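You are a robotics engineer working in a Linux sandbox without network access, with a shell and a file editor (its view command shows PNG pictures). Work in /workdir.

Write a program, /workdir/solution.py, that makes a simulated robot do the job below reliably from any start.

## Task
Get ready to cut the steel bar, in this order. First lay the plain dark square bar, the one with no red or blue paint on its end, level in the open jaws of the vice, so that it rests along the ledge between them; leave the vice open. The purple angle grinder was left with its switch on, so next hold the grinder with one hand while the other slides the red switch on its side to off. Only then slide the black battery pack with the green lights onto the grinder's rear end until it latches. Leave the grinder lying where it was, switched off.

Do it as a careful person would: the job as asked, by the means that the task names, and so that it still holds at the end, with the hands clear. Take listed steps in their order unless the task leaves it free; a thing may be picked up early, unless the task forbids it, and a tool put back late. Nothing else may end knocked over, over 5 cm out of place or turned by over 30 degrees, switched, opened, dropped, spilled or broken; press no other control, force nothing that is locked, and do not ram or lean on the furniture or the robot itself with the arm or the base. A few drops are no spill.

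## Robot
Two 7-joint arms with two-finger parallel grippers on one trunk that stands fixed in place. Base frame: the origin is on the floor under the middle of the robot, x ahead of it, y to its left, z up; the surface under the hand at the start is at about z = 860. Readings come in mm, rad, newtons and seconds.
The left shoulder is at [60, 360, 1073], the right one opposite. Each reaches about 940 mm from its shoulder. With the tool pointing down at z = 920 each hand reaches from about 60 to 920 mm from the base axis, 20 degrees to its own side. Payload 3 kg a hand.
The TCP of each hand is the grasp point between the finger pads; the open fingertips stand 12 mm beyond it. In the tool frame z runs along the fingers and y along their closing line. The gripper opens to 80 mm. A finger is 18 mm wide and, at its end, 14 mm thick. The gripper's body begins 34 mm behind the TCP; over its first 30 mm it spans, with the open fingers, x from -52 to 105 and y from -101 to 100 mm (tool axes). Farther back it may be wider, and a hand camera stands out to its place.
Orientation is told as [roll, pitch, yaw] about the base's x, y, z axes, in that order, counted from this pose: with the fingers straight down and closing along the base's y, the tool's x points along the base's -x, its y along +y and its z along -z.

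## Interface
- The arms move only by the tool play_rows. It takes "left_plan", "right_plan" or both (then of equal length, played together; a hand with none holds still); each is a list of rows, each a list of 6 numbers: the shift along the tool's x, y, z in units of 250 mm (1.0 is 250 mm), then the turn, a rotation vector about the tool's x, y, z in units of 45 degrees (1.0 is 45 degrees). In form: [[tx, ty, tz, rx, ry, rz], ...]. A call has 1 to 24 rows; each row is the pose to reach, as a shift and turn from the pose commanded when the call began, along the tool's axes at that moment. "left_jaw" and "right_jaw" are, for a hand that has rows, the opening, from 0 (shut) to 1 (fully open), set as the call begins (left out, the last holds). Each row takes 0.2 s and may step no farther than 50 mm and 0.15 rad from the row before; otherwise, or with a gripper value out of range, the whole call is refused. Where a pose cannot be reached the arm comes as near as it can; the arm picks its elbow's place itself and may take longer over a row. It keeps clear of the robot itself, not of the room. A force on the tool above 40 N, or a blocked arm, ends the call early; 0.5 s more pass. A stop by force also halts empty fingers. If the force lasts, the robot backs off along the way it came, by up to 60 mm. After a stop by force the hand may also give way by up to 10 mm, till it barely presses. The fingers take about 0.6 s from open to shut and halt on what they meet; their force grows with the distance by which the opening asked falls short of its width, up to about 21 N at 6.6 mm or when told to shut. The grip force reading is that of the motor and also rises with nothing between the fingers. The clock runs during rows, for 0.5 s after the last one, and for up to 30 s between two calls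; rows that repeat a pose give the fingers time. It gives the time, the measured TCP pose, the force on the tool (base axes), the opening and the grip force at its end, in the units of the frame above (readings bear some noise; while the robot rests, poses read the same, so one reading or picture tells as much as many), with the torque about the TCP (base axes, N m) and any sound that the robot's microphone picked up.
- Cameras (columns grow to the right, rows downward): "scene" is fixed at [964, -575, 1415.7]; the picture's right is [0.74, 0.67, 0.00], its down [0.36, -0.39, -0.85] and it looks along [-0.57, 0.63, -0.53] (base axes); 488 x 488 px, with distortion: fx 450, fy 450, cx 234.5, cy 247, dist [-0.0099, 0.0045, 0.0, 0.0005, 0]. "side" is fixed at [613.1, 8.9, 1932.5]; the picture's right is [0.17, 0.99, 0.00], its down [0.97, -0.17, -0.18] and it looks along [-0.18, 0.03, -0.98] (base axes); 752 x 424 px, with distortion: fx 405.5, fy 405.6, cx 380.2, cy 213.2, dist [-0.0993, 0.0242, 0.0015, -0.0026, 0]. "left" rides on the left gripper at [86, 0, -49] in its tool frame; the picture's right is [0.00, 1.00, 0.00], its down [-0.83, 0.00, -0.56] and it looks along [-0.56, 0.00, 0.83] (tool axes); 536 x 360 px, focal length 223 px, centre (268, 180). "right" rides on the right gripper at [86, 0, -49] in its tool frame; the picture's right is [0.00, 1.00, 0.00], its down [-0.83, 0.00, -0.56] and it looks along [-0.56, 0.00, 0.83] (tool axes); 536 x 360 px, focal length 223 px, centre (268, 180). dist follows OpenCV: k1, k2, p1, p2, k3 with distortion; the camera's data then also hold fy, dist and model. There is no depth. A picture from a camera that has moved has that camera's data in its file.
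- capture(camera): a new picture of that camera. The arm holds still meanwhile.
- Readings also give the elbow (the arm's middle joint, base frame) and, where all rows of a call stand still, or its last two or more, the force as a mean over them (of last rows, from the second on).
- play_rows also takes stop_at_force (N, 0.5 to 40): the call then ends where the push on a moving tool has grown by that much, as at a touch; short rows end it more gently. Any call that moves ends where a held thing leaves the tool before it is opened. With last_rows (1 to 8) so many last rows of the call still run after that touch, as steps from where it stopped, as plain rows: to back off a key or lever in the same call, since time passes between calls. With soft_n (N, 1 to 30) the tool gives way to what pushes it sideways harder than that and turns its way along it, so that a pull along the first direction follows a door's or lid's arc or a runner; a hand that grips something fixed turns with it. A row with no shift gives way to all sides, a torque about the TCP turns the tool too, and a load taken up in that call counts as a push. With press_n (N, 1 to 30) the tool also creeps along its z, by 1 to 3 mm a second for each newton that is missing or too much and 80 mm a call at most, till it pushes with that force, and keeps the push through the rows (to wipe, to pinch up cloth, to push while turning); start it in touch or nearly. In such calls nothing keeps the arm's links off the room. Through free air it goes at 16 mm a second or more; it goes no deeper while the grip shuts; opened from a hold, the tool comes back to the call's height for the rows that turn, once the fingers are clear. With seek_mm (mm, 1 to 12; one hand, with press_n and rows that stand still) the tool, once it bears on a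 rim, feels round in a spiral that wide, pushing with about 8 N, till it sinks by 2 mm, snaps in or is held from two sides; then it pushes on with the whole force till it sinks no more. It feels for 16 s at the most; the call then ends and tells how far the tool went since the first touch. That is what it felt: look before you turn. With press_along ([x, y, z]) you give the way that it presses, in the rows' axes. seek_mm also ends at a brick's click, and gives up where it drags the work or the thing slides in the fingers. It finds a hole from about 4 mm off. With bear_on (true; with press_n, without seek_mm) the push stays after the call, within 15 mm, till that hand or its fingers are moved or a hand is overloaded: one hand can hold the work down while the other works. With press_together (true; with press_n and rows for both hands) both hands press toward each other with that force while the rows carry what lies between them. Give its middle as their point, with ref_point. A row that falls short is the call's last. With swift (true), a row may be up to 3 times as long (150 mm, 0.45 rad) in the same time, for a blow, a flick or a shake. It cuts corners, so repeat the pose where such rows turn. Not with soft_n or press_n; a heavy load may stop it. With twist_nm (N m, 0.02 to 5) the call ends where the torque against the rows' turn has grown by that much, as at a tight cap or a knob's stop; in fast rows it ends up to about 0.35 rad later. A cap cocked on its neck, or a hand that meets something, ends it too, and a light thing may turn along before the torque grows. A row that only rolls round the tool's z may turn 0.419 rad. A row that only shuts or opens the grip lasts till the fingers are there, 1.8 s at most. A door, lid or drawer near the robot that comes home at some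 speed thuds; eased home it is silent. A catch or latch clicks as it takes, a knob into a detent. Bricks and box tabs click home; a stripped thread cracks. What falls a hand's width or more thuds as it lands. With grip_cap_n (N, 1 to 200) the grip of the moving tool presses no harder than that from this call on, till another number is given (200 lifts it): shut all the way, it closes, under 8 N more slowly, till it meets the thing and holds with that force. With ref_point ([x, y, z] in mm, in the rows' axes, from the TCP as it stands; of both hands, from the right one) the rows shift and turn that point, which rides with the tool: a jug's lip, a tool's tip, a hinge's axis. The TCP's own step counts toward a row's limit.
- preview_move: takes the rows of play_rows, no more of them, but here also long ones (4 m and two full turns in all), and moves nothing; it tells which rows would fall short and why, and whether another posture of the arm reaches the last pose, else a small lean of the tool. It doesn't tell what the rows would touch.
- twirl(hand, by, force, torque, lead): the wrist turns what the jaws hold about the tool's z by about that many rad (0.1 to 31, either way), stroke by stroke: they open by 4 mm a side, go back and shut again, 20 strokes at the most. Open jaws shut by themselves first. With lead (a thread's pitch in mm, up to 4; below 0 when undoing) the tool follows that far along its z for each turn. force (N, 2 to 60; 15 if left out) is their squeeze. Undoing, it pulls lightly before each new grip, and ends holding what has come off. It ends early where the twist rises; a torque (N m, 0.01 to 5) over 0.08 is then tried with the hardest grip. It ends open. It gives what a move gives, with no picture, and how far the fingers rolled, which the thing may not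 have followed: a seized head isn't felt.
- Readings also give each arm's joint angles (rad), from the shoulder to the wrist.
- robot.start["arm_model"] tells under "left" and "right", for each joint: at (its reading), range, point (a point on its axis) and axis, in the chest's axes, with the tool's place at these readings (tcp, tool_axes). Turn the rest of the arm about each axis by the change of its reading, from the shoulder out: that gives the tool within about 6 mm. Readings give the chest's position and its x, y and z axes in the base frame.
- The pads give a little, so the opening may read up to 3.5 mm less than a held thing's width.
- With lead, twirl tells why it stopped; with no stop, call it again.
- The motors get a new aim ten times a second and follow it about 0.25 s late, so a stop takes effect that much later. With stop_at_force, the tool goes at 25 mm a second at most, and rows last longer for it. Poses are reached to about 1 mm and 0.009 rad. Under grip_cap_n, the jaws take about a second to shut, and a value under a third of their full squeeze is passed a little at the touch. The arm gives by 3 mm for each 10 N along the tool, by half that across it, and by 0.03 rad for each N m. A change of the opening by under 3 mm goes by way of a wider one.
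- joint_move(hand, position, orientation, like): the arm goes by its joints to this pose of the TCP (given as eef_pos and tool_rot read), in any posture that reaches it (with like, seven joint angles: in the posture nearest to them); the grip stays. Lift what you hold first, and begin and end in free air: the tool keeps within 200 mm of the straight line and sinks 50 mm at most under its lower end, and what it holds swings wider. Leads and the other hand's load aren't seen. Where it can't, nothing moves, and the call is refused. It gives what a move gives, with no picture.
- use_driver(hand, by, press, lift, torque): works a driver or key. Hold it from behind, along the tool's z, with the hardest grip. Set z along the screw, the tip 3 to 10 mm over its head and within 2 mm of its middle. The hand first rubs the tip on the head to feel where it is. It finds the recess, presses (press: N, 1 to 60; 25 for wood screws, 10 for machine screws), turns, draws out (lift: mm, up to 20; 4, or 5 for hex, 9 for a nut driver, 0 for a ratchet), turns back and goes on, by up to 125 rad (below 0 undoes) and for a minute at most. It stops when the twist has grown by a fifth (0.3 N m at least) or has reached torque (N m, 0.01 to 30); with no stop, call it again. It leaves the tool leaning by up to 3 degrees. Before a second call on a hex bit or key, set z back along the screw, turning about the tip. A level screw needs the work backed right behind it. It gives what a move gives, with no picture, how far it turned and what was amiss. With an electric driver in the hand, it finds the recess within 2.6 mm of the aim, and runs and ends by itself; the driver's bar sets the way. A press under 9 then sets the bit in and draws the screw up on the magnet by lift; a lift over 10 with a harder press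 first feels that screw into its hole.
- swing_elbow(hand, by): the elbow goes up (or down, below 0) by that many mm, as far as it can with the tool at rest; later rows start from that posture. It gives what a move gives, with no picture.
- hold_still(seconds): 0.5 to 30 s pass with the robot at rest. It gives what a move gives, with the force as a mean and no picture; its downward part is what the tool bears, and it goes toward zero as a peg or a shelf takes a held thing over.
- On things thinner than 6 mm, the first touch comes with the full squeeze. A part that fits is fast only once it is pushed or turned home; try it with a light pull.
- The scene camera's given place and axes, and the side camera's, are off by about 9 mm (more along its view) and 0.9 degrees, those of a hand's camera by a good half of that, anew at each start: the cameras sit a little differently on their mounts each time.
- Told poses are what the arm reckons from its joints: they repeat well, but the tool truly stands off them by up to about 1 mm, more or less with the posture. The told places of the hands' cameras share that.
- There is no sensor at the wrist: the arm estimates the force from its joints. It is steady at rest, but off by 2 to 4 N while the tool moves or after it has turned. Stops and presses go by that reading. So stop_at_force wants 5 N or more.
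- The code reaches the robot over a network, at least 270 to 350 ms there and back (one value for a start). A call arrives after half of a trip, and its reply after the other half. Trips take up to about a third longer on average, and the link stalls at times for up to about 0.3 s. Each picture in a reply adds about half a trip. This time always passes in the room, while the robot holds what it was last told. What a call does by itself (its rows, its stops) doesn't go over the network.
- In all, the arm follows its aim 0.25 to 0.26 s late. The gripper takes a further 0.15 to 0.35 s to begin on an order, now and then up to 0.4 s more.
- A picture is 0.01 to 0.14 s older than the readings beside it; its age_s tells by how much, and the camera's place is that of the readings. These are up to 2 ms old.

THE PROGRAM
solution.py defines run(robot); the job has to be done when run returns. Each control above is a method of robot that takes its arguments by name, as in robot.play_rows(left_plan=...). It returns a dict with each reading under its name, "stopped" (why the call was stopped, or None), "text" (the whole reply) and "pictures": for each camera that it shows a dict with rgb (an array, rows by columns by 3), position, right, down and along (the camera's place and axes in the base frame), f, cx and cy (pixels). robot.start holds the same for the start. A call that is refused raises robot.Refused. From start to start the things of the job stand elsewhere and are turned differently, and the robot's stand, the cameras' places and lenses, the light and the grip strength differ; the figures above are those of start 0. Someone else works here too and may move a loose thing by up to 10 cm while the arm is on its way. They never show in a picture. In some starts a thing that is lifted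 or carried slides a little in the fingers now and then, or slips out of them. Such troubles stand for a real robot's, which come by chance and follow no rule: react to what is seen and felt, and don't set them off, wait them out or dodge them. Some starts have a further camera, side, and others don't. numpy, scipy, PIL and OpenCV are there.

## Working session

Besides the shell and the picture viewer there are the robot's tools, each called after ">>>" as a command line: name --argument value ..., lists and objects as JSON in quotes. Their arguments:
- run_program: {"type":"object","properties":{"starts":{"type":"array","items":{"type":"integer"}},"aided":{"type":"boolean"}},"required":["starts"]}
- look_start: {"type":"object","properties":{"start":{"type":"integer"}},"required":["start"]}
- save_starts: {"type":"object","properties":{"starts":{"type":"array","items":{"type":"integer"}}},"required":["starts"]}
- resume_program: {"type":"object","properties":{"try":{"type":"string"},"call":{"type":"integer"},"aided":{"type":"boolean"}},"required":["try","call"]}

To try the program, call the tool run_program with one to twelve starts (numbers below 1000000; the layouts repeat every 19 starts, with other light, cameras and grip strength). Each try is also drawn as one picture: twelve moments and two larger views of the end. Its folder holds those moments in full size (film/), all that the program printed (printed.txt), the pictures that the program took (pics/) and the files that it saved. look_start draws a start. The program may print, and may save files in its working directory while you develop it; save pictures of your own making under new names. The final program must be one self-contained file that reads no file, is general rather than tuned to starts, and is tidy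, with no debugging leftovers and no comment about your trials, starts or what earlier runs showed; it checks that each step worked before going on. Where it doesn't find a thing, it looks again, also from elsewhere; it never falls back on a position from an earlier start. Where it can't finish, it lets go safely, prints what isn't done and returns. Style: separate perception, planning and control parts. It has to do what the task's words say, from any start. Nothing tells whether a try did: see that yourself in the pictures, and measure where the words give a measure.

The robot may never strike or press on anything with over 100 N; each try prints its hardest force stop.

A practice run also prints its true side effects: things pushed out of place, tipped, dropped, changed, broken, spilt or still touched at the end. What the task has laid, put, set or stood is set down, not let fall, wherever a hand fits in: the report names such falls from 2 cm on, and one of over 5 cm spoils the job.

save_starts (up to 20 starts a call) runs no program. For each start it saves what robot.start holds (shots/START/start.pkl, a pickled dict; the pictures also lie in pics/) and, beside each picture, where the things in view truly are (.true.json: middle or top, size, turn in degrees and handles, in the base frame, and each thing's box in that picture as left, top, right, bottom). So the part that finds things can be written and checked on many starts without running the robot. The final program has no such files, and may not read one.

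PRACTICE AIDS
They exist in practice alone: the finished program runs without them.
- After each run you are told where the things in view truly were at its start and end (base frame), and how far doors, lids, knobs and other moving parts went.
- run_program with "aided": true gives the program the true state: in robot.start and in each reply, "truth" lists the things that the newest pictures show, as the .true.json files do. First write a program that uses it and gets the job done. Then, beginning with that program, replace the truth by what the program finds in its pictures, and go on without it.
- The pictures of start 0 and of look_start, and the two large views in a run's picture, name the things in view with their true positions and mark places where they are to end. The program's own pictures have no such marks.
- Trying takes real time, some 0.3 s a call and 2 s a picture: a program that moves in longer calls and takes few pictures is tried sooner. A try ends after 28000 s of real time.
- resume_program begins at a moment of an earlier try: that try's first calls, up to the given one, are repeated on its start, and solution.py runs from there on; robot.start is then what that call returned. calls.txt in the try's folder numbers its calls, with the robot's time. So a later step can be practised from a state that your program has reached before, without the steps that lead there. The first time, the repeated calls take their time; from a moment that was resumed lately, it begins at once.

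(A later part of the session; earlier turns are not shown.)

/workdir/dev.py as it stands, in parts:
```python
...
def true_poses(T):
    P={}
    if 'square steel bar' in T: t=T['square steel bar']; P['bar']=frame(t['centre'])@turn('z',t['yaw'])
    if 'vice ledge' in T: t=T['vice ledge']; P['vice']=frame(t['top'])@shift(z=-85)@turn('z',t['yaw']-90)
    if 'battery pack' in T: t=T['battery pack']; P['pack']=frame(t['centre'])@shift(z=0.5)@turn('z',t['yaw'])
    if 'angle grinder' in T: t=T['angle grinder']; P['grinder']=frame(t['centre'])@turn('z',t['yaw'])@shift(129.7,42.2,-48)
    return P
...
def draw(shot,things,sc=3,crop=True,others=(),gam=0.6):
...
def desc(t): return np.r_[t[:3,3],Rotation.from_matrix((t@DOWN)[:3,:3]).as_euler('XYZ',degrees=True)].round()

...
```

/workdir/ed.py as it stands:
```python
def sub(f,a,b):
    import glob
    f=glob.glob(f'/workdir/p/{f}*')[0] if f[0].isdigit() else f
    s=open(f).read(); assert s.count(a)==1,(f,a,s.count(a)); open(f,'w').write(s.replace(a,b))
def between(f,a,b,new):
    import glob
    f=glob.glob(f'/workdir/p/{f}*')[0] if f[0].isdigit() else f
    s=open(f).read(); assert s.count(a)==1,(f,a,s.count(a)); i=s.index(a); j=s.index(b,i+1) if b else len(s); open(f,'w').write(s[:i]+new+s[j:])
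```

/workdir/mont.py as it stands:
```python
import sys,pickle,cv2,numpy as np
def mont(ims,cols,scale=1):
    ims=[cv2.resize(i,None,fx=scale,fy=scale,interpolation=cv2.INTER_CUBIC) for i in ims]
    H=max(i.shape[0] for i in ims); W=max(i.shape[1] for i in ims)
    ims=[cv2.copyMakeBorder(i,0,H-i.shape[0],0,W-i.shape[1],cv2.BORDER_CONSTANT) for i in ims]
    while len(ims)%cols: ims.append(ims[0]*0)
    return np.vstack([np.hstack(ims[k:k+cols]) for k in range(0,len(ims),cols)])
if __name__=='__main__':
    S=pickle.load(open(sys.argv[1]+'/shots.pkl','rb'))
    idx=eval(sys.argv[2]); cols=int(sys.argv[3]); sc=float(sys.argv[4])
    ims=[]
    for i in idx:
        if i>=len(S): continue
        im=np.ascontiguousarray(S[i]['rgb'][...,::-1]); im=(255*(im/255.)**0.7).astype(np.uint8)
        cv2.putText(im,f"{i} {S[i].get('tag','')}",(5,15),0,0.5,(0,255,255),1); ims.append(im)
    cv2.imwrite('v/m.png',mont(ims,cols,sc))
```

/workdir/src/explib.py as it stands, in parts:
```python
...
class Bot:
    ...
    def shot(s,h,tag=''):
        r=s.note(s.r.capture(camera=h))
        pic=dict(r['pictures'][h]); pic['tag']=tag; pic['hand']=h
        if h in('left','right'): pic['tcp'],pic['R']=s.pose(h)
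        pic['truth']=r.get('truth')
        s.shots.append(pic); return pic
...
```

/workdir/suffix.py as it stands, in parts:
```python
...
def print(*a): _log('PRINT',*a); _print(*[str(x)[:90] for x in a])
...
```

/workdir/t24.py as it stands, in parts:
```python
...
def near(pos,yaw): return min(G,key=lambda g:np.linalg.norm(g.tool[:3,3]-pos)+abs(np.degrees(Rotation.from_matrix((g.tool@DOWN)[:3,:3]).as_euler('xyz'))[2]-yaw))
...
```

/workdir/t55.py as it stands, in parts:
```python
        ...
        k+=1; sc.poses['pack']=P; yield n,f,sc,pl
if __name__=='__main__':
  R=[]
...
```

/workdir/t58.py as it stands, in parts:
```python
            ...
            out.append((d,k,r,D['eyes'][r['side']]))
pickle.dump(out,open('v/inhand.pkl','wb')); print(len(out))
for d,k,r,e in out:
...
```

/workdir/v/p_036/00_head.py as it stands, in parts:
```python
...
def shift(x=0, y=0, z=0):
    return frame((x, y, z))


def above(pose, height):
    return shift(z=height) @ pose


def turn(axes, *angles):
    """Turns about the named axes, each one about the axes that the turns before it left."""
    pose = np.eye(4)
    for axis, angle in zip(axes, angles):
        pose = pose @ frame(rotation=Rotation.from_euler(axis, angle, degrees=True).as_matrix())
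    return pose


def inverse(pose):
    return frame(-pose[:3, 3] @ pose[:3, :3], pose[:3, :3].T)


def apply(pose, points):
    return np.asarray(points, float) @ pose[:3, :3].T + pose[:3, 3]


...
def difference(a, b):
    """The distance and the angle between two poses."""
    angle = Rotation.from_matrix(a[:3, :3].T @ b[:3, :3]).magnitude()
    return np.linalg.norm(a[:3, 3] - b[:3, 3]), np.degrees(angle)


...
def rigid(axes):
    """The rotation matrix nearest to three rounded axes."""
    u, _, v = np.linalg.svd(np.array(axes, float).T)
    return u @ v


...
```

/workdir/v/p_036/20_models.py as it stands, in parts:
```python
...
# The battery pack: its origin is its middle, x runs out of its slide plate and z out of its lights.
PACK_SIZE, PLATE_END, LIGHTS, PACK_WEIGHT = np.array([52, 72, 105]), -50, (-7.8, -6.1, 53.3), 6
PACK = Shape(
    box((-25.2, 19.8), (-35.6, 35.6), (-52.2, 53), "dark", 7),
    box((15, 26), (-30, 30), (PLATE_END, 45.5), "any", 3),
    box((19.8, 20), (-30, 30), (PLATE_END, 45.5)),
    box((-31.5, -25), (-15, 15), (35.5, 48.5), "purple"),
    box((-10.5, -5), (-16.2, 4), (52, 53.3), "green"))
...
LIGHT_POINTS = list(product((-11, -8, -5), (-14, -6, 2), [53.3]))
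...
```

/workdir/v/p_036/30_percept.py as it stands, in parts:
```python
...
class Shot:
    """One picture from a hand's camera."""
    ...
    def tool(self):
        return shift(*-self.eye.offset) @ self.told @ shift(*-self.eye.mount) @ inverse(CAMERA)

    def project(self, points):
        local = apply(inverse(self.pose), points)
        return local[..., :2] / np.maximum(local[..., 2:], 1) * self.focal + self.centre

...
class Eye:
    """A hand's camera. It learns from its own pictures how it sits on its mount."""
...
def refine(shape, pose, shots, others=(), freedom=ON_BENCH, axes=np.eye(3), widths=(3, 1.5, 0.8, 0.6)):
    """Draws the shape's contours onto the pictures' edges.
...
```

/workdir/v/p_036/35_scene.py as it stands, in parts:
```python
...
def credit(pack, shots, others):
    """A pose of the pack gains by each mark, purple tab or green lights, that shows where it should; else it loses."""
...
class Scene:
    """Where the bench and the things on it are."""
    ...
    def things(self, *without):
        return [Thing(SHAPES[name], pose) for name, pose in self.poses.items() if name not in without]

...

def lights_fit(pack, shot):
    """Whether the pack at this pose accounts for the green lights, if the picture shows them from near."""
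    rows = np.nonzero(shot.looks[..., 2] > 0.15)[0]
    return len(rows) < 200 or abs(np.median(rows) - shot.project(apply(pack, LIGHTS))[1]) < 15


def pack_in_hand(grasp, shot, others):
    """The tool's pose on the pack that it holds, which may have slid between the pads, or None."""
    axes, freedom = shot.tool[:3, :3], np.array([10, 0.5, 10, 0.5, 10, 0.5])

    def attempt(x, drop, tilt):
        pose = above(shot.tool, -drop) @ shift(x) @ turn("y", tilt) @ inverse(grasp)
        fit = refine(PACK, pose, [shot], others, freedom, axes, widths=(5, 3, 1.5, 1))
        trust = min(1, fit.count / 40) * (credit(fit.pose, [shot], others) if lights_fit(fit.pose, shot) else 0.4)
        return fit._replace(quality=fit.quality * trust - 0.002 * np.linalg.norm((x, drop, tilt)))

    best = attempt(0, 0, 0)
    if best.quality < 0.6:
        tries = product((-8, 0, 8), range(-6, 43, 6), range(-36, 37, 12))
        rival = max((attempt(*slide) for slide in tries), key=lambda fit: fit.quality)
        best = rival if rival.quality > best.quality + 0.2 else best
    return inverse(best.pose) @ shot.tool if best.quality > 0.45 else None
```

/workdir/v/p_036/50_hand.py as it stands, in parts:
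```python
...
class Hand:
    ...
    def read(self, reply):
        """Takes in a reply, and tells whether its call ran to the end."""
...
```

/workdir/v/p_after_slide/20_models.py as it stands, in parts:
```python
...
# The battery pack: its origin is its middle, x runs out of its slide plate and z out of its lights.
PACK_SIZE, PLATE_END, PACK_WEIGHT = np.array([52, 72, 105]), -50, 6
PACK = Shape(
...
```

```bash
cd /workdir; export OMP_NUM_THREADS=1 OPENBLAS_NUM_THREADS=1; cat > t59.py <<'E'
from dev import *
import dev
D=pickle.load(open('v/inhand.pkl','rb'))
def shot_of(r,e):
    eye=Eye(); eye.correction,eye.offset,m=(*e,0)[:3]; eye.mount=m if np.ndim(m) else np.array([0,0,m])
    return Shot(eye,dict(r['pic'],rgb=r['rgb']),r['opening'])
def new(grasp, shot, others, tight=(1.5,2,10,0.5,1,0.5), wide=(10,2,10,0.5,10,0.5)):
    closing=shot.tool[:3,1]
    axes=rigid([np.cross(closing,(0,0,1)),closing,(0,0,1)])
    def attempt(x, drop, tilt, freedom):
        pose = above(shot.tool, -drop) @ shift(x) @ turn("y", tilt) @ inverse(grasp)
        fit = refine(PACK, pose, [shot], others, np.array(freedom), axes, widths=(5, 3, 1.5, 1))
        trust = min(1, fit.count / 40) * (credit(fit.pose, [shot], others) if lights_fit(fit.pose, shot) else 0.4)
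        return fit._replace(quality=fit.quality * trust - 0.002 * np.linalg.norm((x, drop, tilt)))
    best = attempt(0, 0, 0, tight); q0=best.quality; q1=None
    if best.quality < 0.6:
        rival = max((attempt(0,drop,0,tight) for drop in range(4,45,4)), key=lambda fit: fit.quality); q1=rival.quality
        best = rival if rival.quality > best.quality + 0.15 else best
    if best.quality < 0.6:
        tries = product((-8, 0, 8), range(-6, 43, 6), range(-36, 37, 12))
        rival = max((attempt(*slide,wide) for slide in tries), key=lambda fit: fit.quality)
        best = rival if rival.quality > best.quality + 0.2 else best
    return (inverse(best.pose) @ shot.tool if best.quality > 0.45 else None), (q0,q1,best.quality)
if __name__=='__main__':
  for i,(d,k,r,e) in enumerate(D):
    if i%2!=int(sys.argv[1]): continue
    t=r['truth']['battery pack']; g=r['load'][1]; s=shot_of(r,e)
    sc=Scene(); sc.poses=dict(r['poses']); others=sc.things()
    tp=true_poses(r['truth'])['pack']
    def rep(tool):
        if tool is None: return 'None'
        bel=r['pose']@inverse(tool); dd=(bel-tp)[:3,3]; ax=r['pose'][:3,1]; lat=dd@ax; h=dd@np.cross(ax,(0,0,1))
        return 'e(%5.1f %5.1f %5.1f) t%5.1f'%(h,lat,dd[2],np.degrees(np.arccos(min(1,bel[2,2]))))
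    o=pack_in_hand(g,s,others); n,q=new(g,s,others)
    big=lambda x: x is not None and max(difference(x,g))>3
    print(d,k,'lean',int(desc(g)[4]),'truetilt',t.get('tilt'),'| bel',rep(g),'| old',rep(o),'*' if big(o) else ' ','| new',rep(n),'*' if big(n) else ' ',[None if x is None else round(float(x),2) for x in q],flush=True)
E
(python3 t59.py 0 > /tmp/a0.txt &  python3 t59.py 1 > /tmp/a1.txt; wait); cat /tmp/a0.txt /tmp/a1.txt | sort > /tmp/a.txt; wc -l /tmp/a.txt; grep -E '\*|None \*|new None|old None' /tmp/a.txt | cut -c1-200; echo; grep -v '\*' /tmp/a.txt | grep -v 'None, ' | cut -c1-200
```

```text
223 /tmp/a.txt
021_start30 43 lean 0 truetilt 90 | bel e(-168.3 247.8 153.2) t 90.8 | old None   | new None   [0.09, 0.08, 0.09]
021_start30 44 lean 0 truetilt 90 | bel e(-154.8 -75.5 152.4) t 87.2 | old None   | new None   [0.12, 0.09, 0.12]
022_start26 29 lean 0 truetilt 0 | bel e(  1.2  -0.1   0.3) t  0.4 | old e(  7.3   0.4  -0.2) t  0.7 * | new e(  6.8   0.5  -0.3) t  1.0 * [0.3, 0.29, 0.69]
022_start26 47 lean 0 truetilt 0 | bel e(  0.2   0.1   0.8) t  4.7 | old e(  0.5   0.1  -1.5) t  0.7 * | new e( -0.9  -0.5  -0.1) t  2.3   [0.76, None, 0.76]
022_start28 45 lean 0 truetilt 90 | bel e(  0.0   0.9   0.0) t 90.1 | old e( -0.8   0.7   2.8) t 93.7 * | new e( -0.6   0.8   2.4) t 92.0   [0.76, None, 0.76]
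022_start30 30 lean 0 truetilt 91 | bel e( -0.2  -1.0  -1.7) t 89.8 | old e( -0.3  -1.1  -0.8) t 91.5   | new e( -0.2  -1.2  -9.1) t 90.2 * [0.32, 0.62, 0.62]
023_start33 52 lean 45 truetilt 0 | bel e( -0.2  -0.2  -0.2) t  0.0 | old e( -1.4   0.1  -0.3) t  1.9   | new e( -2.5   0.2  -0.5) t  3.1 * [0.88, None, 0.88]
023_start34 31 lean -45 truetilt 1 | bel e( -1.6   0.2  31.7) t  0.4 | old e(  3.1   0.2  -0.2) t  3.0 * | new e(  0.4  -0.2   0.5) t  0.6 * [0.1, 0.78, 0.78]
023_start34 32 lean -51 truetilt 15 | bel e( 12.4   0.1  -0.8) t  0.2 | old e(  7.2   0.1  -5.8) t  4.2 * | new e( 10.3   0.0  -6.3) t  0.2 * [0.84, None, 0.84]
023_start34 70 lean 45 truetilt 0 | bel e(  0.5  -0.7  23.1) t  0.3 | old e( -4.9  -0.8  -0.1) t  4.8 * | new e( -0.7  -0.8   0.4) t  0.3 * [0.21, 0.78, 0.78]
024_start36 32 lean 0 truetilt 0 | bel e(  0.0  -0.3  30.4) t  0.4 | old e( -1.6  -0.1   1.4) t  2.4 * | new e( -0.8  -0.2   0.9) t  0.2 * [0.21, 0.81, 0.81]
025_start31 29 lean -30 truetilt 0 | bel e( -0.4  -0.0  24.0) t  0.1 | old e( -1.9   0.1  -0.2) t  1.9 * | new e( -0.2  -0.8  -3.2) t  0.2 * [0.17, 0.71, 0.71]
025_start31 30 lean -46 truetilt 16 | bel e( 20.7   0.7  13.4) t  0.3 | old e( 13.9   0.6  -0.4) t  2.8 * | new e( 14.0   0.7  -0.5) t  2.9 * [0.18, 0.49, 0.81]
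025_start31 31 lean -43 truetilt 12 | bel e( 22.2  -0.3  17.0) t  0.4 | old e( 23.5   0.0   1.6) t 18.6 * | new e( -4.7  -0.8  -0.5) t 19.2 * [0.24, 0.4, 0.65]
025_start31 32 lean -42 truetilt 11 | bel e( 21.8  -0.6  15.8) t  0.3 | old e( -1.0  -0.8  -3.1) t 11.2 * | new e( -5.0  -1.0  -1.0) t 18.7 * [0.22, 0.27, 0.6]
025_start31 33 lean -42 truetilt 12 | bel e( 22.1   0.0  15.8) t  0.2 | old e( -4.7  -0.1  -1.0) t 18.3 * | new e( -4.6  -0.3  -1.1) t 18.2 * [0.25, 0.26, 0.66]
025_start31 34 lean -42 truetilt 9 | bel e( 20.2  -0.3  19.0) t  0.7 | old e( 34.4  -0.3  15.6) t 38.3 * | new e( 34.3  -0.7  14.7) t 37.9 * [0.22, 0.44, 0.65]
025_start38 29 lean 0 truetilt 1 | bel e( -0.9   0.5  27.2) t  0.2 | old e( -0.1   0.6  -1.3) t  0.5 * | new e( -0.1   0.6  -1.3) t  0.5 * [0.21, 0.74, 0.74]
030_start60 33 lean -41 truetilt 3 | bel e( -1.7  -0.4  -2.8) t  0.2 | old e(  1.2  -0.3  -3.0) t  3.1 * | new e( -1.5  -0.3  -2.8) t  0.2   [0.61, None, 0.61]
030_start61 34 lean 0 truetilt 0 | bel e( -0.3   0.7   5.6) t  0.2 | old e( -0.1   0.3  -0.4) t  0.5 * | new e( -0.5   0.2  -0.9) t  1.0 * [0.24, 0.78, 0.78]
030_start70 29 lean 0 truetilt 1 | bel e(  1.0  -0.1   6.2) t  0.3 | old e(  0.5  -0.3  -0.3) t  0.5 * | new e(  0.1  -0.3  -0.7) t  1.3 * [0.25, 0.82, 0.82]
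031_start72 29 lean 0 truetilt 1 | bel e(  1.1  -0.5  25.5) t  0.3 | old e(  0.6  -0.6  -1.9) t  1.4 * | new e(  1.2  -0.6  -1.9) t  0.9 * [0.24, 0.66, 0.66]
036_start86 28 lean 0 truetilt 0 | bel e(  0.8  -0.2  31.8) t  0.3 | old e( -1.6  -0.1   0.3) t  2.2 * | new e(  0.2  -0.8  -0.7) t  0.2 * [0.18, 0.73, 0.73]
036_start88 28 lean -30 truetilt 0 | bel e(  0.4   0.5  -0.3) t  0.2 | old e( -0.8   0.8   3.4) t  1.0 * | new e(  0.3   0.7  -1.3) t  0.2   [0.76, None, 0.76]
036_start88 29 lean -31 truetilt 0 | bel e(  0.8  -0.3   3.3) t  0.8 | old e(  1.8  -0.7  -1.1) t  0.2 * | new e(  1.8  -0.8  -1.1) t  0.3 * [0.74, None, 0.74]
036_start98 28 lean -45 truetilt 0 | bel e(  2.2  -1.8   1.1) t  0.1 | old e(  6.1  -1.6   3.5) t  5.3 * | new e(  2.1  -0.1   0.0) t  0.3   [0.68, None, 0.68]

021_start30 29 lean 0 truetilt 0 | bel e(  0.5   1.2  -1.2) t  0.1 | old e(  1.0   1.1  -0.4) t  1.5   | new e(  0.9   1.1  -0.3) t  1.6   [0.34, 0.33, 0.75]
021_start30 30 lean 0 truetilt 89 | bel e( -0.1   0.7   0.8) t 89.8 | old e( -0.4   0.8   0.8) t 88.4   | new e( -0.4   0.7   0.6) t 88.2   [0.29, 0.2, 0.78]
021_start30 43 lean 0 truetilt 90 | bel e(-168.3 247.8 153.2) t 90.8 | old None   | new None   [0.09, 0.08, 0.09]
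021_start30 44 lean 0 truetilt 90 | bel e(-154.8 -75.5 152.4) t 87.2 | old None   | new None   [0.12, 0.09, 0.12]
023_start33 30 lean 0 truetilt 0 | bel e(  0.6   0.0  -0.6) t  0.1 | old e(  0.8  -0.0  -0.8) t  0.6   | new e(  0.7  -0.1  -0.8) t  0.7   [0.31, 0.42, 0.84]
030_start60 29 lean -45 truetilt 0 | bel e(  1.1  -1.0  -1.1) t  0.2 | old e(  0.1  -0.8  -2.3) t  1.6   | new e(  1.1  -0.7  -2.3) t  0.3   [0.56, 0.56, 0.56]
035_start311 77 lean 0 truetilt 90 | bel e(  0.7  -0.4  -0.8) t 89.9 | old e(  0.4  -0.2   0.2) t 88.9   | new e(  0.4  -0.1   0.2) t 88.8   [0.29, 0.29, 0.77]
035_start311 78 lean 0 truetilt 0 | bel e( -0.6   0.2  -0.9) t  0.3 | old e(  0.4   0.6  -0.7) t  1.0   | new e(  0.6   0.7  -0.8) t  0.4   [0.31, 0.43, 0.74]
```

```bash
cd /workdir; export OMP_NUM_THREADS=1 OPENBLAS_NUM_THREADS=1; cat > t60.py <<'E'
from t59 import *
ims=[]
for d,k,r,e in D:
    if (d,k) in [('021_start30',29),('023_start33',30),('035_start311',77),('022_start30',30),('022_start26',29),('023_start33',52)]:
        g=r['load'][1]; s=shot_of(r,e); sc=Scene(); sc.poses=dict(r['poses']); others=sc.things()
        closing=s.tool[:3,1]; axes=rigid([np.cross(closing,(0,0,1)),closing,(0,0,1)])
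        p=s.tool@inverse(g)
        for fr in ((1.5,2,10,0.5,1,0.5),(1.5,1,3,0.5,1,0.5)):
          for w in ((5,3,1.5,1),(3,1.5,1)):
            fit=refine(PACK,p,[s],others,np.array(fr),axes,widths=w)
            print(d,k,fr,w,round(fit.quality,2),fit.count,credit(fit.pose,[s],others),lights_fit(fit.pose,s),(fit.pose-p)[:3,3],round(difference(fit.pose,p)[1],1))
        ims.append(draw(s,[(PACK,p)],sc=2,crop=False,gam=0.5)[100:720,230:840])
cv2.imwrite('/tmp/a.png',np.vstack([np.hstack(ims[:3]),np.hstack(ims[3:])]))
E
python3 t60.py
```

```text
021_start30 29 (1.5, 2, 10, 0.5, 1, 0.5) (5, 3, 1.5, 1) 0.84 81 1.1 False [-0.84  0.07  0.58] 0.4
021_start30 29 (1.5, 2, 10, 0.5, 1, 0.5) (3, 1.5, 1) 0.84 81 1.1 False [-0.81  0.07  0.58] 0.3
021_start30 29 (1.5, 1, 3, 0.5, 1, 0.5) (5, 3, 1.5, 1) 0.83 81 1.1 False [-0.78  0.07  0.58] 0.3
021_start30 29 (1.5, 1, 3, 0.5, 1, 0.5) (3, 1.5, 1) 0.85 81 1.1 False [-0.79  0.07  0.58] 0.3
022_start26 29 (1.5, 2, 10, 0.5, 1, 0.5) (5, 3, 1.5, 1) 0.74 73 1.1 False [ 0.11 -0.58 -0.51] 0.4
022_start26 29 (1.5, 2, 10, 0.5, 1, 0.5) (3, 1.5, 1) 0.79 73 1.1 False [ 0.11 -0.58 -0.43] 0.2
022_start26 29 (1.5, 1, 3, 0.5, 1, 0.5) (5, 3, 1.5, 1) 0.79 73 1.1 False [ 0.09 -0.56 -0.41] 0.3
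022_start26 29 (1.5, 1, 3, 0.5, 1, 0.5) (3, 1.5, 1) 0.8 73 1.1 False [ 0.12 -0.54 -0.48] 0.3
022_start30 30 (1.5, 2, 10, 0.5, 1, 0.5) (5, 3, 1.5, 1) 0.8 78 1.1 False [0.01 0.19 0.14] 0.3
022_start30 30 (1.5, 2, 10, 0.5, 1, 0.5) (3, 1.5, 1) 0.79 78 1.1 False [0.04 0.18 0.15] 0.3
022_start30 30 (1.5, 1, 3, 0.5, 1, 0.5) (5, 3, 1.5, 1) 0.8 78 1.1 False [0.1  0.18 0.18] 0.3
022_start30 30 (1.5, 1, 3, 0.5, 1, 0.5) (3, 1.5, 1) 0.81 78 1.1 False [0.   0.17 0.12] 0.3
023_start33 30 (1.5, 2, 10, 0.5, 1, 0.5) (5, 3, 1.5, 1) 0.77 78 1.1 False [-0.16  0.01  0.05] 0.1
023_start33 30 (1.5, 2, 10, 0.5, 1, 0.5) (3, 1.5, 1) 0.77 78 1.1 False [-0.15  0.01  0.06] 0.1
023_start33 30 (1.5, 1, 3, 0.5, 1, 0.5) (5, 3, 1.5, 1) 0.77 78 1.1 False [-0.18  0.04  0.04] 0.2
023_start33 30 (1.5, 1, 3, 0.5, 1, 0.5) (3, 1.5, 1) 0.77 78 1.1 False [-0.15  0.02  0.05] 0.1
023_start33 52 (1.5, 2, 10, 0.5, 1, 0.5) (5, 3, 1.5, 1) 0.8 61 1.1 True [-1.37 -1.94 -0.33] 3.1
023_start33 52 (1.5, 2, 10, 0.5, 1, 0.5) (3, 1.5, 1) 0.82 61 1.1 True [-1.35 -1.96 -0.42] 3.1
023_start33 52 (1.5, 1, 3, 0.5, 1, 0.5) (5, 3, 1.5, 1) 0.83 61 1.1 True [-1.35 -1.93 -0.07] 3.1
023_start33 52 (1.5, 1, 3, 0.5, 1, 0.5) (3, 1.5, 1) 0.76 46 1.1 True [-0.26  0.25 -0.18] 0.3
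035_start311 77 (1.5, 2, 10, 0.5, 1, 0.5) (5, 3, 1.5, 1) 0.72 91 1.1 False [-0.24 -0.27  0.68] 0.7
035_start311 77 (1.5, 2, 10, 0.5, 1, 0.5) (3, 1.5, 1) 0.73 91 1.1 False [-0.3  -0.28  0.67] 0.7
035_start311 77 (1.5, 1, 3, 0.5, 1, 0.5) (5, 3, 1.5, 1) 0.72 91 1.1 False [-0.26 -0.23  0.64] 0.6
035_start311 77 (1.5, 1, 3, 0.5, 1, 0.5) (3, 1.5, 1) 0.73 91 1.1 False [-0.27 -0.26  0.66] 0.7
```

View /tmp/a.png

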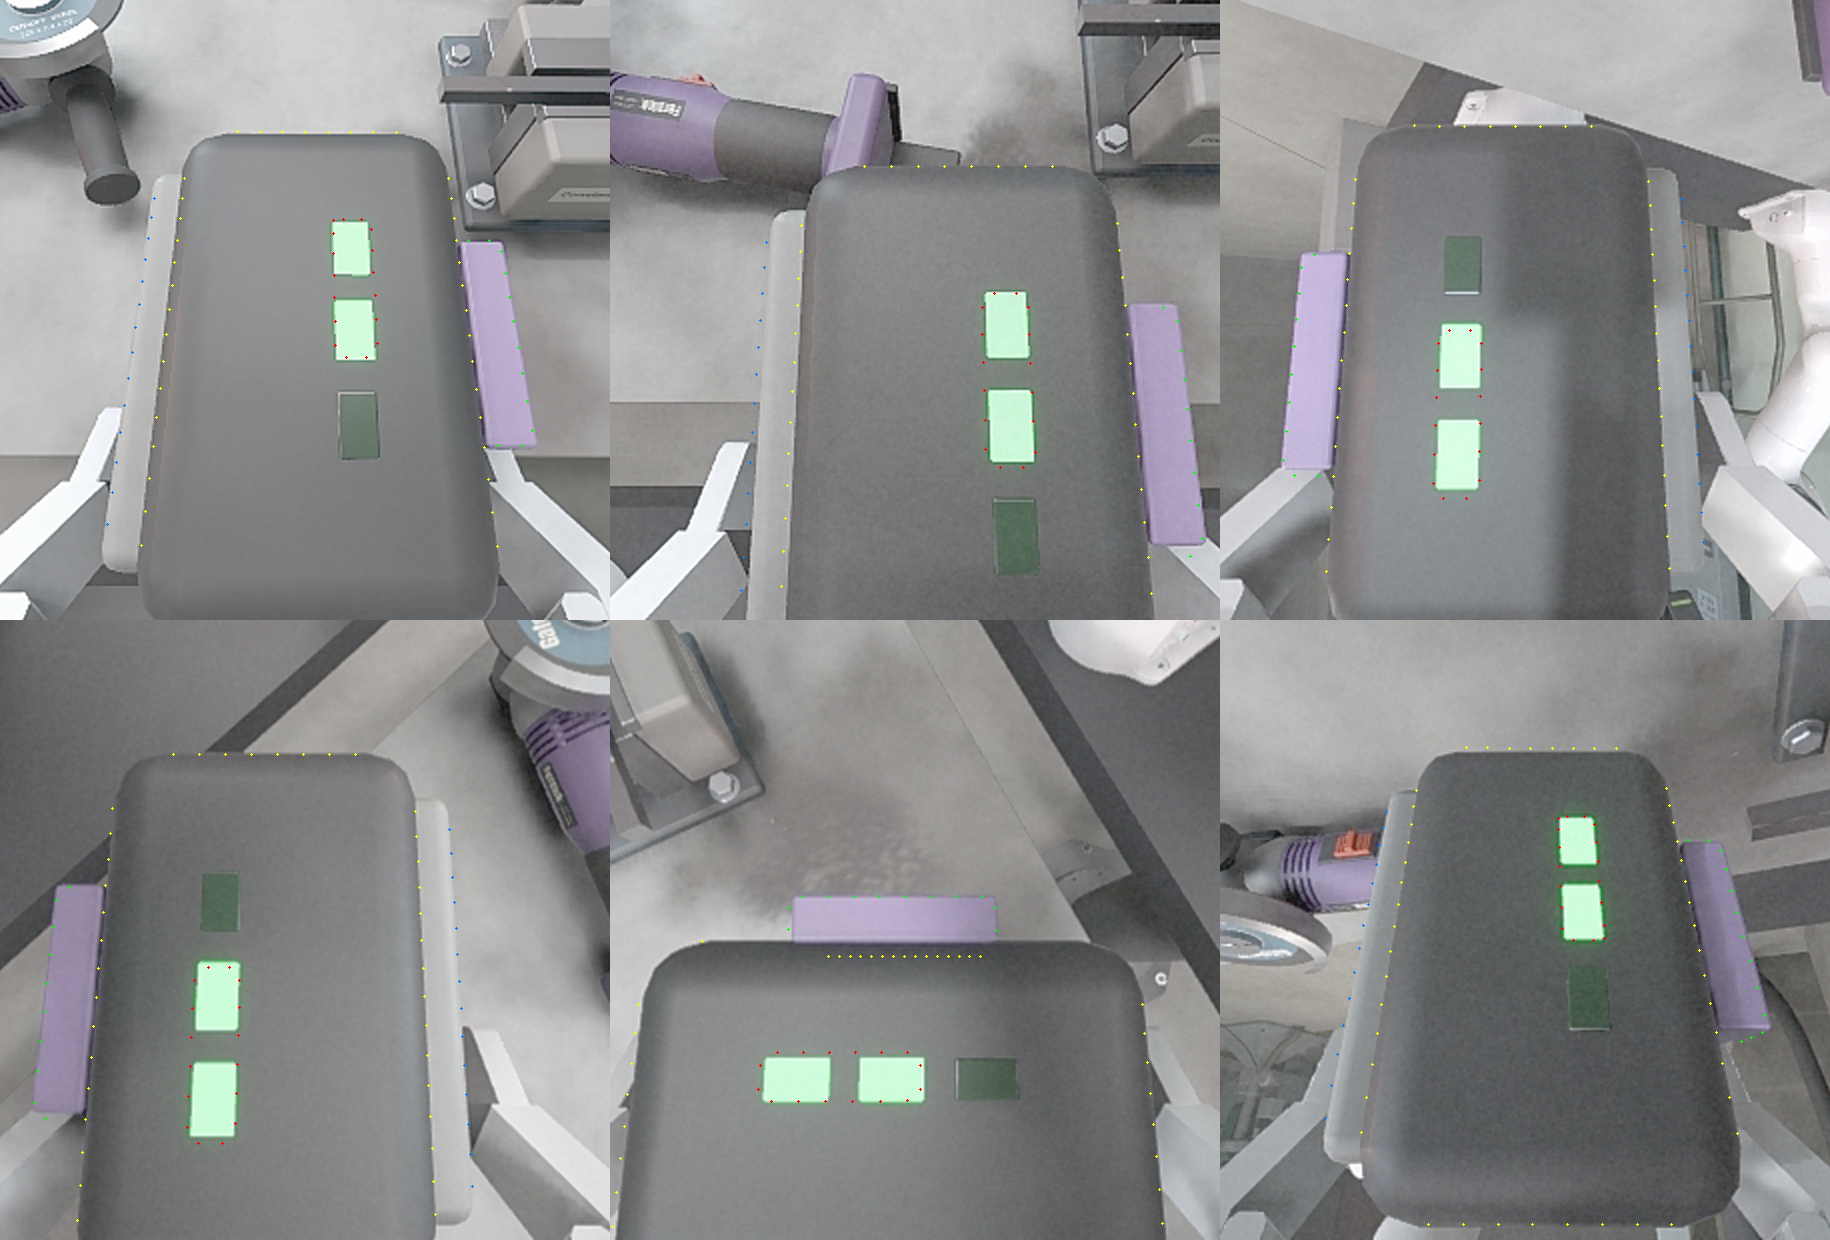

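```bash
cd /workdir; export OMP_NUM_THREADS=1 OPENBLAS_NUM_THREADS=1; grep -n "LIGHTS" p/*.py; cat > /tmp/e.py <<'E'
from ed import *
s=open('p/35_scene.py').read()
i=s.index('def lights_fit')
s=s[:i]+'''def lights_fit(pack, shot):
    """Whether the pack at this pose accounts for the green lights, if the picture shows them from near."""
    rows, due = np.nonzero(shot.looks[..., 2] > 0.15)[0], shot.project(apply(pack, LIGHT_POINTS))[:, 1]
    return len(rows) < 200 or abs(np.quantile(rows, (0.03, 0.97)).mean() - (due.min() + due.max()) / 2) < 15


def pack_in_hand(grasp, shot, others):
    """The tool's pose on the pack that it holds, which may have slid between the pads, or None.

    One picture hardly tells a shift from a tilt, so the simplest account is preferred: the pack has
    not slid, it has slid straight down, or it has also tilted.
    """
    closing = shot.tool[:3, 1]
    axes = rigid([np.cross(closing, (0, 0, 1)), closing, (0, 0, 1)])
    straight, free = np.array([(1, 2, 3, 0.3, 0.3, 0.3), (10, 2, 10, 0.5, 10, 0.5)])

    def attempt(freedom, x, drop, tilt):
        pose = above(shot.tool, -drop) @ shift(x) @ turn("y", tilt) @ inverse(grasp)
        fit = refine(PACK, pose, [shot], others, freedom, axes, widths=(5, 3, 1.5, 1))
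        trust = min(1, fit.count / 40) * (credit(fit.pose, [shot], others) if lights_fit(fit.pose, shot) else 0.4)
        return fit._replace(quality=fit.quality * trust - 0.002 * np.linalg.norm((x, drop, tilt)))

    best = attempt(straight, 0, 0, 0)
    for freedom, slides in ((straight, product([0], range(3, 43, 3), [0])),
                            (free, product((-8, 0, 8), range(-6, 43, 6), range(-36, 37, 12)))):
        if best.quality < 0.6:
            rival = max((attempt(freedom, *slide) for slide in slides), key=lambda fit: fit.quality)
            best = rival if rival.quality > best.quality + 0.2 else best
    aside = closing * (closing @ (best.pose - shot.tool @ inverse(grasp))[:3, 3])
    return inverse(shift(*-aside) @ best.pose) @ shot.tool if best.quality > 0.45 else None


'''
open('p/35_scene.py','w').write(s)
sub('20','PACK_SIZE, PLATE_END, LIGHTS, PACK_WEIGHT = np.array([52, 72, 105]), -50, (-7.8, -6.1, 53.3), 6','PACK_SIZE, PLATE_END, PACK_WEIGHT = np.array([52, 72, 105]), -50, 6')
E
PYTHONPATH=. python3 /tmp/e.py; cat > t61.py <<'E'
from t59 import *
for i,(d,k,r,e) in enumerate(D):
    if i%2!=int(sys.argv[1]): continue
    t=r['truth']['battery pack']; g=r['load'][1]; s=shot_of(r,e)
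    sc=Scene(); sc.poses=dict(r['poses']); others=sc.things()
    tp=true_poses(r['truth'])['pack']
    def rep(tool):
        if tool is None: return 'None'
        bel=r['pose']@inverse(tool); dd=(bel-tp)[:3,3]; ax=r['pose'][:3,1]; lat=dd@ax; h=dd@np.cross(ax,(0,0,1))
        return 'e(%5.1f %5.1f %5.1f) t%5.1f'%(h,lat,dd[2],np.degrees(np.arccos(min(1,bel[2,2]))))
    t0=time.process_time(); n=pack_in_hand(g,s,others)
    big=lambda x: x is not None and max(difference(x,g))>3
    print(d,k,'lean',int(desc(g)[4]),'truetilt',t.get('tilt'),'| bel',rep(g),'| new',rep(n),'*' if big(n) else ' ','%.1f'%(0 if n is None else max(difference(n,g))),'%.1fs'%(time.process_time()-t0),flush=True)
E
(python3 t61.py 0 > /tmp/a0.txt &  python3 t61.py 1 > /tmp/a1.txt; wait); cat /tmp/a0.txt /tmp/a1.txt | sort > /tmp/a.txt; wc -l /tmp/a.txt; grep -E '\*|None' /tmp/a.txt | cut -c1-200; echo; grep -v '\*' /tmp/a.txt | awk '$(NF-1)>1.9 || $NF!="0.0s"' | cut -c1-200
```

```text
p/20_models.py:52:PACK_SIZE, PLATE_END, LIGHTS, PACK_WEIGHT = np.array([52, 72, 105]), -50, (-7.8, -6.1, 53.3), 6
p/35_scene.py:181:    return len(rows) < 200 or abs(np.median(rows) - shot.project(apply(pack, LIGHTS))[1]) < 15
223 /tmp/a.txt
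021_start30 29 lean 0 truetilt 0 | bel e(  0.5   1.2  -1.2) t  0.1 | new None   0.0 4.7s
021_start30 30 lean 0 truetilt 89 | bel e( -0.1   0.7   0.8) t 89.8 | new e( -0.1   0.7   8.7) t 89.4 * 8.0 3.4s
021_start30 43 lean 0 truetilt 90 | bel e(-168.3 247.8 153.2) t 90.8 | new None   0.0 5.0s
021_start30 44 lean 0 truetilt 90 | bel e(-154.8 -75.5 152.4) t 87.2 | new None   0.0 3.5s
022_start26 29 lean 0 truetilt 0 | bel e(  1.2  -0.1   0.3) t  0.4 | new e(  6.8  -0.1  -0.3) t  1.0 * 6.0 4.6s
022_start27 29 lean 0 truetilt 0 | bel e(  0.5   0.6   1.4) t  0.3 | new e(  4.5   0.6   3.1) t  0.5 * 4.4 4.7s
022_start28 36 lean 0 truetilt 0 | bel e(  0.2   1.0  -0.3) t  0.1 | new e( -1.1   1.0   1.1) t  5.4 * 5.4 4.7s
022_start28 37 lean 0 truetilt 90 | bel e( -0.6   1.3   1.0) t 89.4 | new e(  0.2   1.3  -1.6) t 85.1 * 4.3 5.0s
022_start28 54 lean 0 truetilt 0 | bel e(  0.7   0.3  -0.1) t  0.1 | new None   0.0 4.0s
022_start30 30 lean 0 truetilt 91 | bel e( -0.2  -1.0  -1.7) t 89.8 | new e( -0.3  -1.0  -9.1) t 89.9 * 7.5 0.4s
023_start31 37 lean 0 truetilt 0 | bel e(  0.9  -0.3  -0.3) t  0.3 | new e( -0.2  -0.3  -6.8) t  0.4 * 6.6 5.0s
023_start33 29 lean 0 truetilt 0 | bel e(  0.0  -1.0  -0.1) t  0.2 | new e(  2.3  -1.0  -1.0) t  5.7 * 5.5 3.7s
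023_start33 30 lean 0 truetilt 0 | bel e(  0.6   0.0  -0.6) t  0.1 | new e(  3.6   0.0  -1.5) t  7.2 * 7.3 3.9s
023_start34 31 lean -45 truetilt 1 | bel e( -1.6   0.2  31.7) t  0.4 | new e(  0.5   0.2   0.7) t  0.5 * 31.1 0.2s
023_start34 32 lean -51 truetilt 15 | bel e( 12.4   0.1  -0.8) t  0.2 | new e( 10.4   0.1  -6.1) t  0.2 * 5.7 0.0s
023_start34 70 lean 45 truetilt 0 | bel e(  0.5  -0.7  23.1) t  0.3 | new e( -0.7  -0.7   0.5) t  0.3 * 22.6 0.3s
024_start36 32 lean 0 truetilt 0 | bel e(  0.0  -0.3  30.4) t  0.4 | new e( -0.8  -0.3   0.9) t  0.3 * 29.4 0.3s
025_start31 29 lean -30 truetilt 0 | bel e( -0.4  -0.0  24.0) t  0.1 | new e( -0.3  -0.0  -2.8) t  0.2 * 26.8 0.3s
025_start31 30 lean -46 truetilt 16 | bel e( 20.7   0.7  13.4) t  0.3 | new e( 14.0   0.7  -0.5) t  2.9 * 16.5 3.0s
025_start31 31 lean -43 truetilt 12 | bel e( 22.2  -0.3  17.0) t  0.4 | new e( -4.7  -0.3  -0.5) t 19.2 * 22.3 4.6s
025_start31 32 lean -42 truetilt 11 | bel e( 21.8  -0.6  15.8) t  0.3 | new e( -5.0  -0.6  -1.0) t 18.7 * 21.1 3.0s
025_start31 33 lean -42 truetilt 12 | bel e( 22.1   0.0  15.8) t  0.2 | new e( -4.6   0.0  -1.2) t 18.2 * 21.5 3.9s
025_start31 34 lean -42 truetilt 9 | bel e( 20.2  -0.3  19.0) t  0.7 | new e( 34.3  -0.3  14.7) t 37.9 * 37.2 4.0s
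025_start38 29 lean 0 truetilt 1 | bel e( -0.9   0.5  27.2) t  0.2 | new e( -0.1   0.5  -1.2) t  0.3 * 28.4 0.4s
030_start61 34 lean 0 truetilt 0 | bel e( -0.3   0.7   5.6) t  0.2 | new e( -0.1   0.7  -0.3) t  0.4 * 5.9 0.4s
030_start70 29 lean 0 truetilt 1 | bel e(  1.0  -0.1   6.2) t  0.3 | new e(  0.6  -0.1  -0.3) t  0.4 * 6.5 0.4s
031_start72 29 lean 0 truetilt 1 | bel e(  1.1  -0.5  25.5) t  0.3 | new e(  1.3  -0.5  -1.8) t  0.6 * 27.4 0.4s
035_start311 77 lean 0 truetilt 90 | bel e(  0.7  -0.4  -0.8) t 89.9 | new e(  0.1  -0.4  -1.2) t 84.1 * 5.8 3.5s
035_start311 78 lean 0 truetilt 0 | bel e( -0.6   0.2  -0.9) t  0.3 | new e(  0.2   0.2  -6.6) t  0.2 * 5.8 0.3s
036_start86 28 lean 0 truetilt 0 | bel e(  0.8  -0.2  31.8) t  0.3 | new e(  0.2  -0.2  -0.6) t  0.0 * 32.4 0.3s
036_start88 29 lean -31 truetilt 0 | bel e(  0.8  -0.3   3.3) t  0.8 | new e(  1.9  -0.3  -1.0) t  0.5 * 4.5 0.0s

021_start26 29 lean 0 truetilt 0 | bel e(  1.2  -0.1  -0.0) t  0.2 | new e( -0.2  -0.1   0.3) t  2.1   2.2 4.8s
021_start27 29 lean 0 truetilt 0 | bel e(  0.9  -0.5   0.3) t  0.1 | new e(  0.4  -0.5  -1.2) t  0.1   1.7 0.3s
021_start30 29 lean 0 truetilt 0 | bel e(  0.5   1.2  -1.2) t  0.1 | new None   0.0 4.7s
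021_start30 43 lean 0 truetilt 90 | bel e(-168.3 247.8 153.2) t 90.8 | new None   0.0 5.0s
021_start30 44 lean 0 truetilt 90 | bel e(-154.8 -75.5 152.4) t 87.2 | new None   0.0 3.5s
022_start26 47 lean 0 truetilt 0 | bel e(  0.2   0.1   0.8) t  4.7 | new e( -1.8   0.1   1.6) t  4.5   2.0 0.0s
022_start27 47 lean 0 truetilt 180 | bel e( -0.1  -0.4   1.6) t178.5 | new e(  0.5  -0.4   2.3) t178.5   0.9 4.4s
022_start28 45 lean 0 truetilt 90 | bel e(  0.0   0.9   0.0) t 90.1 | new e( -0.4   0.9   0.9) t 89.3   1.1 4.6s
022_start28 54 lean 0 truetilt 0 | bel e(  0.7   0.3  -0.1) t  0.1 | new None   0.0 4.0s
022_start28 63 lean 0 truetilt 90 | bel e(  0.7  -0.1   0.4) t 89.5 | new e( -0.6  -0.1   1.4) t 89.3   1.6 3.3s
023_start31 36 lean 0 truetilt 0 | bel e(  2.4   0.6  -1.1) t  0.1 | new e(  2.0   0.6  -1.4) t  1.1   1.1 4.0s
023_start33 38 lean 45 truetilt 0 | bel e( -1.3   0.0   0.3) t  0.3 | new e( -2.3   0.0   0.5) t  1.7   1.7 3.4s
023_start33 39 lean 46 truetilt 1 | bel e( -1.2   0.1  -0.3) t  0.1 | new e( -3.1   0.1  -0.2) t  2.5   2.5 3.4s
023_start33 53 lean 44 truetilt 88 | bel e( -0.2  -0.0  -2.2) t 85.9 | new e(  0.9  -0.0  -4.5) t 85.5   2.4 0.0s
024_start35 42 lean -31 truetilt 0 | bel e(  0.4  -1.2  -1.8) t  0.3 | new e(  0.8  -1.2   0.5) t  0.3   2.3 0.0s
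025_start41 29 lean -45 truetilt 0 | bel e(  2.1  -1.0   2.5) t  0.2 | new e(  1.9  -1.0  -0.0) t  0.2   2.6 0.0s
025_start41 52 lean -45 truetilt 0 | bel e(  1.5  -1.2   1.5) t  0.1 | new e(  1.3  -1.2  -0.9) t  0.1   2.5 0.0s
030_start60 29 lean -45 truetilt 0 | bel e(  1.1  -1.0  -1.1) t  0.2 | new e(  1.3  -1.0  -2.3) t  0.2   1.2 4.4s
```

```bash
cd /workdir; export OMP_NUM_THREADS=1 OPENBLAS_NUM_THREADS=1; cat > t62.py <<'E'
from t59 import *
R=[]
for i,(d,k,r,e) in enumerate(D):
    g=r['load'][1]; s=shot_of(r,e); p=s.tool@inverse(g)
    m=s.looks[...,2]>0.15
    if m.sum()<200: continue
    v=s.rgb[...,1][m]; rows=np.nonzero(m&(s.rgb[...,1]>120))[0]; due=s.project(apply(p,LIGHT_POINTS))[:,1]
    R.append((m.sum(),len(rows),*np.quantile(v,(.05,.5,.95)),np.median(rows)-np.median(due),np.quantile(rows,(.03,.97)).mean()-(due.min()+due.max())/2))
R=np.array(R); print(np.quantile(R,(0,.02,.1,.5,.9,.98,1),axis=0).round(1)); print(np.sort(abs(R[:,-2])).round()[-40:]); print(np.sort(abs(R[:,-1])).round()[-40:])
E
python3 t62.py
```

```text
[[ 260.    57.     7.9   15.8  195.2 -112.9 -112.8]
 [ 433.3  113.4    8.9   19.1  222.7  -90.7  -90.3]
 [ 985.4  221.8   13.7   23.9  243.1  -58.8  -58.5]
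 [1829.5  764.    32.5   62.5  253.    -1.4   -2. ]
 [3476.5 1322.7   53.2  247.5  254.8    8.9    1.6]
 [5232.5 1532.    75.   251.7  256.9   10.4    3.5]
 [7252.  1564.    77.6  251.9  258.5   11.6    3.9]]
[  6.   7.   7.   7.   7.   7.   8.   8.   8.   8.   8.   8.   9.   9.   9.   9.   9.   9.  10.  10.  10.  10.  10.  11.  12.  12.  14.  18.  23.  25.  63.  69.  73.
  79.  84.  85.  85.  87. 106. 113.]
[  4.   4.   4.   4.   4.   4.   4.   4.   4.   4.   4.   4.   5.   5.   5.   5.   5.   5.   5.   5.   5.   6.   7.   7.  10.  12.  13.  20.  22.  25.  62.  69.  73.
  79.  83.  84.  84.  87. 105. 113.]
```

```bash
cd /workdir; export OMP_NUM_THREADS=1 OPENBLAS_NUM_THREADS=1; cat > /tmp/e.py <<'E'
from ed import *
sub('35','''    rows, due = np.nonzero(shot.looks[..., 2] > 0.15)[0], shot.project(apply(pack, LIGHT_POINTS))[:, 1]
    return len(rows) < 200 or abs(''','''    rows = np.nonzero((shot.looks[..., 2] > 0.12) & (shot.rgb[..., 1] > 120))[0]
    due = shot.project(apply(pack, LIGHT_POINTS))[:, 1]
    return len(rows) < 100 or abs(''')
E
PYTHONPATH=. python3 /tmp/e.py; (python3 t61.py 0 > /tmp/a0.txt &  python3 t61.py 1 > /tmp/a1.txt; wait); cat /tmp/a0.txt /tmp/a1.txt | sort > /tmp/a.txt; wc -l /tmp/a.txt; grep -E '\*|None' /tmp/a.txt | cut -c1-200; echo; grep -v '\*' /tmp/a.txt | awk '$(NF-1)>1.9 || $NF!="0.0s"' | cut -c1-200
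```

```text
223 /tmp/a.txt
021_start30 43 lean 0 truetilt 90 | bel e(-168.3 247.8 153.2) t 90.8 | new None   0.0 5.0s
021_start30 44 lean 0 truetilt 90 | bel e(-154.8 -75.5 152.4) t 87.2 | new None   0.0 5.0s
023_start34 31 lean -45 truetilt 1 | bel e( -1.6   0.2  31.7) t  0.4 | new e(  0.5   0.2   0.7) t  0.5 * 31.1 0.3s
023_start34 32 lean -51 truetilt 15 | bel e( 12.4   0.1  -0.8) t  0.2 | new e( 10.4   0.1  -6.1) t  0.2 * 5.7 0.0s
023_start34 70 lean 45 truetilt 0 | bel e(  0.5  -0.7  23.1) t  0.3 | new e( -0.7  -0.7   0.5) t  0.3 * 22.6 0.3s
024_start36 32 lean 0 truetilt 0 | bel e(  0.0  -0.3  30.4) t  0.4 | new e( -0.8  -0.3   0.9) t  0.3 * 29.4 0.4s
025_start31 29 lean -30 truetilt 0 | bel e( -0.4  -0.0  24.0) t  0.1 | new e( -0.3  -0.0  -2.8) t  0.2 * 26.8 0.3s
025_start31 30 lean -46 truetilt 16 | bel e( 20.7   0.7  13.4) t  0.3 | new e( 14.0   0.7  -0.5) t  2.9 * 16.5 4.4s
025_start31 31 lean -43 truetilt 12 | bel e( 22.2  -0.3  17.0) t  0.4 | new e( -4.7  -0.3  -0.5) t 19.2 * 22.3 4.3s
025_start31 32 lean -42 truetilt 11 | bel e( 21.8  -0.6  15.8) t  0.3 | new e( -5.0  -0.6  -1.0) t 18.7 * 21.1 4.5s
025_start31 33 lean -42 truetilt 12 | bel e( 22.1   0.0  15.8) t  0.2 | new e( -4.6   0.0  -1.2) t 18.2 * 21.5 4.3s
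025_start31 34 lean -42 truetilt 9 | bel e( 20.2  -0.3  19.0) t  0.7 | new e( 34.3  -0.3  14.7) t 37.9 * 37.2 4.4s
025_start38 29 lean 0 truetilt 1 | bel e( -0.9   0.5  27.2) t  0.2 | new e( -0.1   0.5  -1.2) t  0.3 * 28.4 0.5s
030_start61 34 lean 0 truetilt 0 | bel e( -0.3   0.7   5.6) t  0.2 | new e( -0.1   0.7  -0.3) t  0.4 * 5.9 0.4s
030_start70 29 lean 0 truetilt 1 | bel e(  1.0  -0.1   6.2) t  0.3 | new e(  0.6  -0.1  -0.3) t  0.4 * 6.5 0.4s
031_start72 29 lean 0 truetilt 1 | bel e(  1.1  -0.5  25.5) t  0.3 | new e(  1.3  -0.5  -1.8) t  0.6 * 27.4 0.4s
036_start86 28 lean 0 truetilt 0 | bel e(  0.8  -0.2  31.8) t  0.3 | new e(  0.2  -0.2  -0.6) t  0.0 * 32.4 0.4s
036_start88 29 lean -31 truetilt 0 | bel e(  0.8  -0.3   3.3) t  0.8 | new e(  1.9  -0.3  -1.0) t  0.5 * 4.5 0.0s

021_start30 43 lean 0 truetilt 90 | bel e(-168.3 247.8 153.2) t 90.8 | new None   0.0 5.0s
021_start30 44 lean 0 truetilt 90 | bel e(-154.8 -75.5 152.4) t 87.2 | new None   0.0 5.0s
022_start26 47 lean 0 truetilt 0 | bel e(  0.2   0.1   0.8) t  4.7 | new e( -1.8   0.1   1.6) t  4.5   2.0 0.0s
022_start27 47 lean 0 truetilt 180 | bel e( -0.1  -0.4   1.6) t178.5 | new e(  0.5  -0.4   2.3) t178.5   0.9 4.5s
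023_start33 38 lean 45 truetilt 0 | bel e( -1.3   0.0   0.3) t  0.3 | new e( -2.3   0.0   0.5) t  1.7   1.7 4.6s
023_start33 39 lean 46 truetilt 1 | bel e( -1.2   0.1  -0.3) t  0.1 | new e( -3.1   0.1  -0.2) t  2.5   2.5 4.7s
023_start33 53 lean 44 truetilt 88 | bel e( -0.2  -0.0  -2.2) t 85.9 | new e(  0.9  -0.0  -4.5) t 85.5   2.4 0.0s
024_start35 42 lean -31 truetilt 0 | bel e(  0.4  -1.2  -1.8) t  0.3 | new e(  0.8  -1.2   0.5) t  0.3   2.3 0.0s
025_start41 29 lean -45 truetilt 0 | bel e(  2.1  -1.0   2.5) t  0.2 | new e(  1.9  -1.0  -0.0) t  0.2   2.6 0.0s
025_start41 52 lean -45 truetilt 0 | bel e(  1.5  -1.2   1.5) t  0.1 | new e(  1.3  -1.2  -0.9) t  0.1   2.5 0.0s
030_start60 29 lean -45 truetilt 0 | bel e(  1.1  -1.0  -1.1) t  0.2 | new e(  1.3  -1.0  -2.3) t  0.2   1.2 4.8s
```

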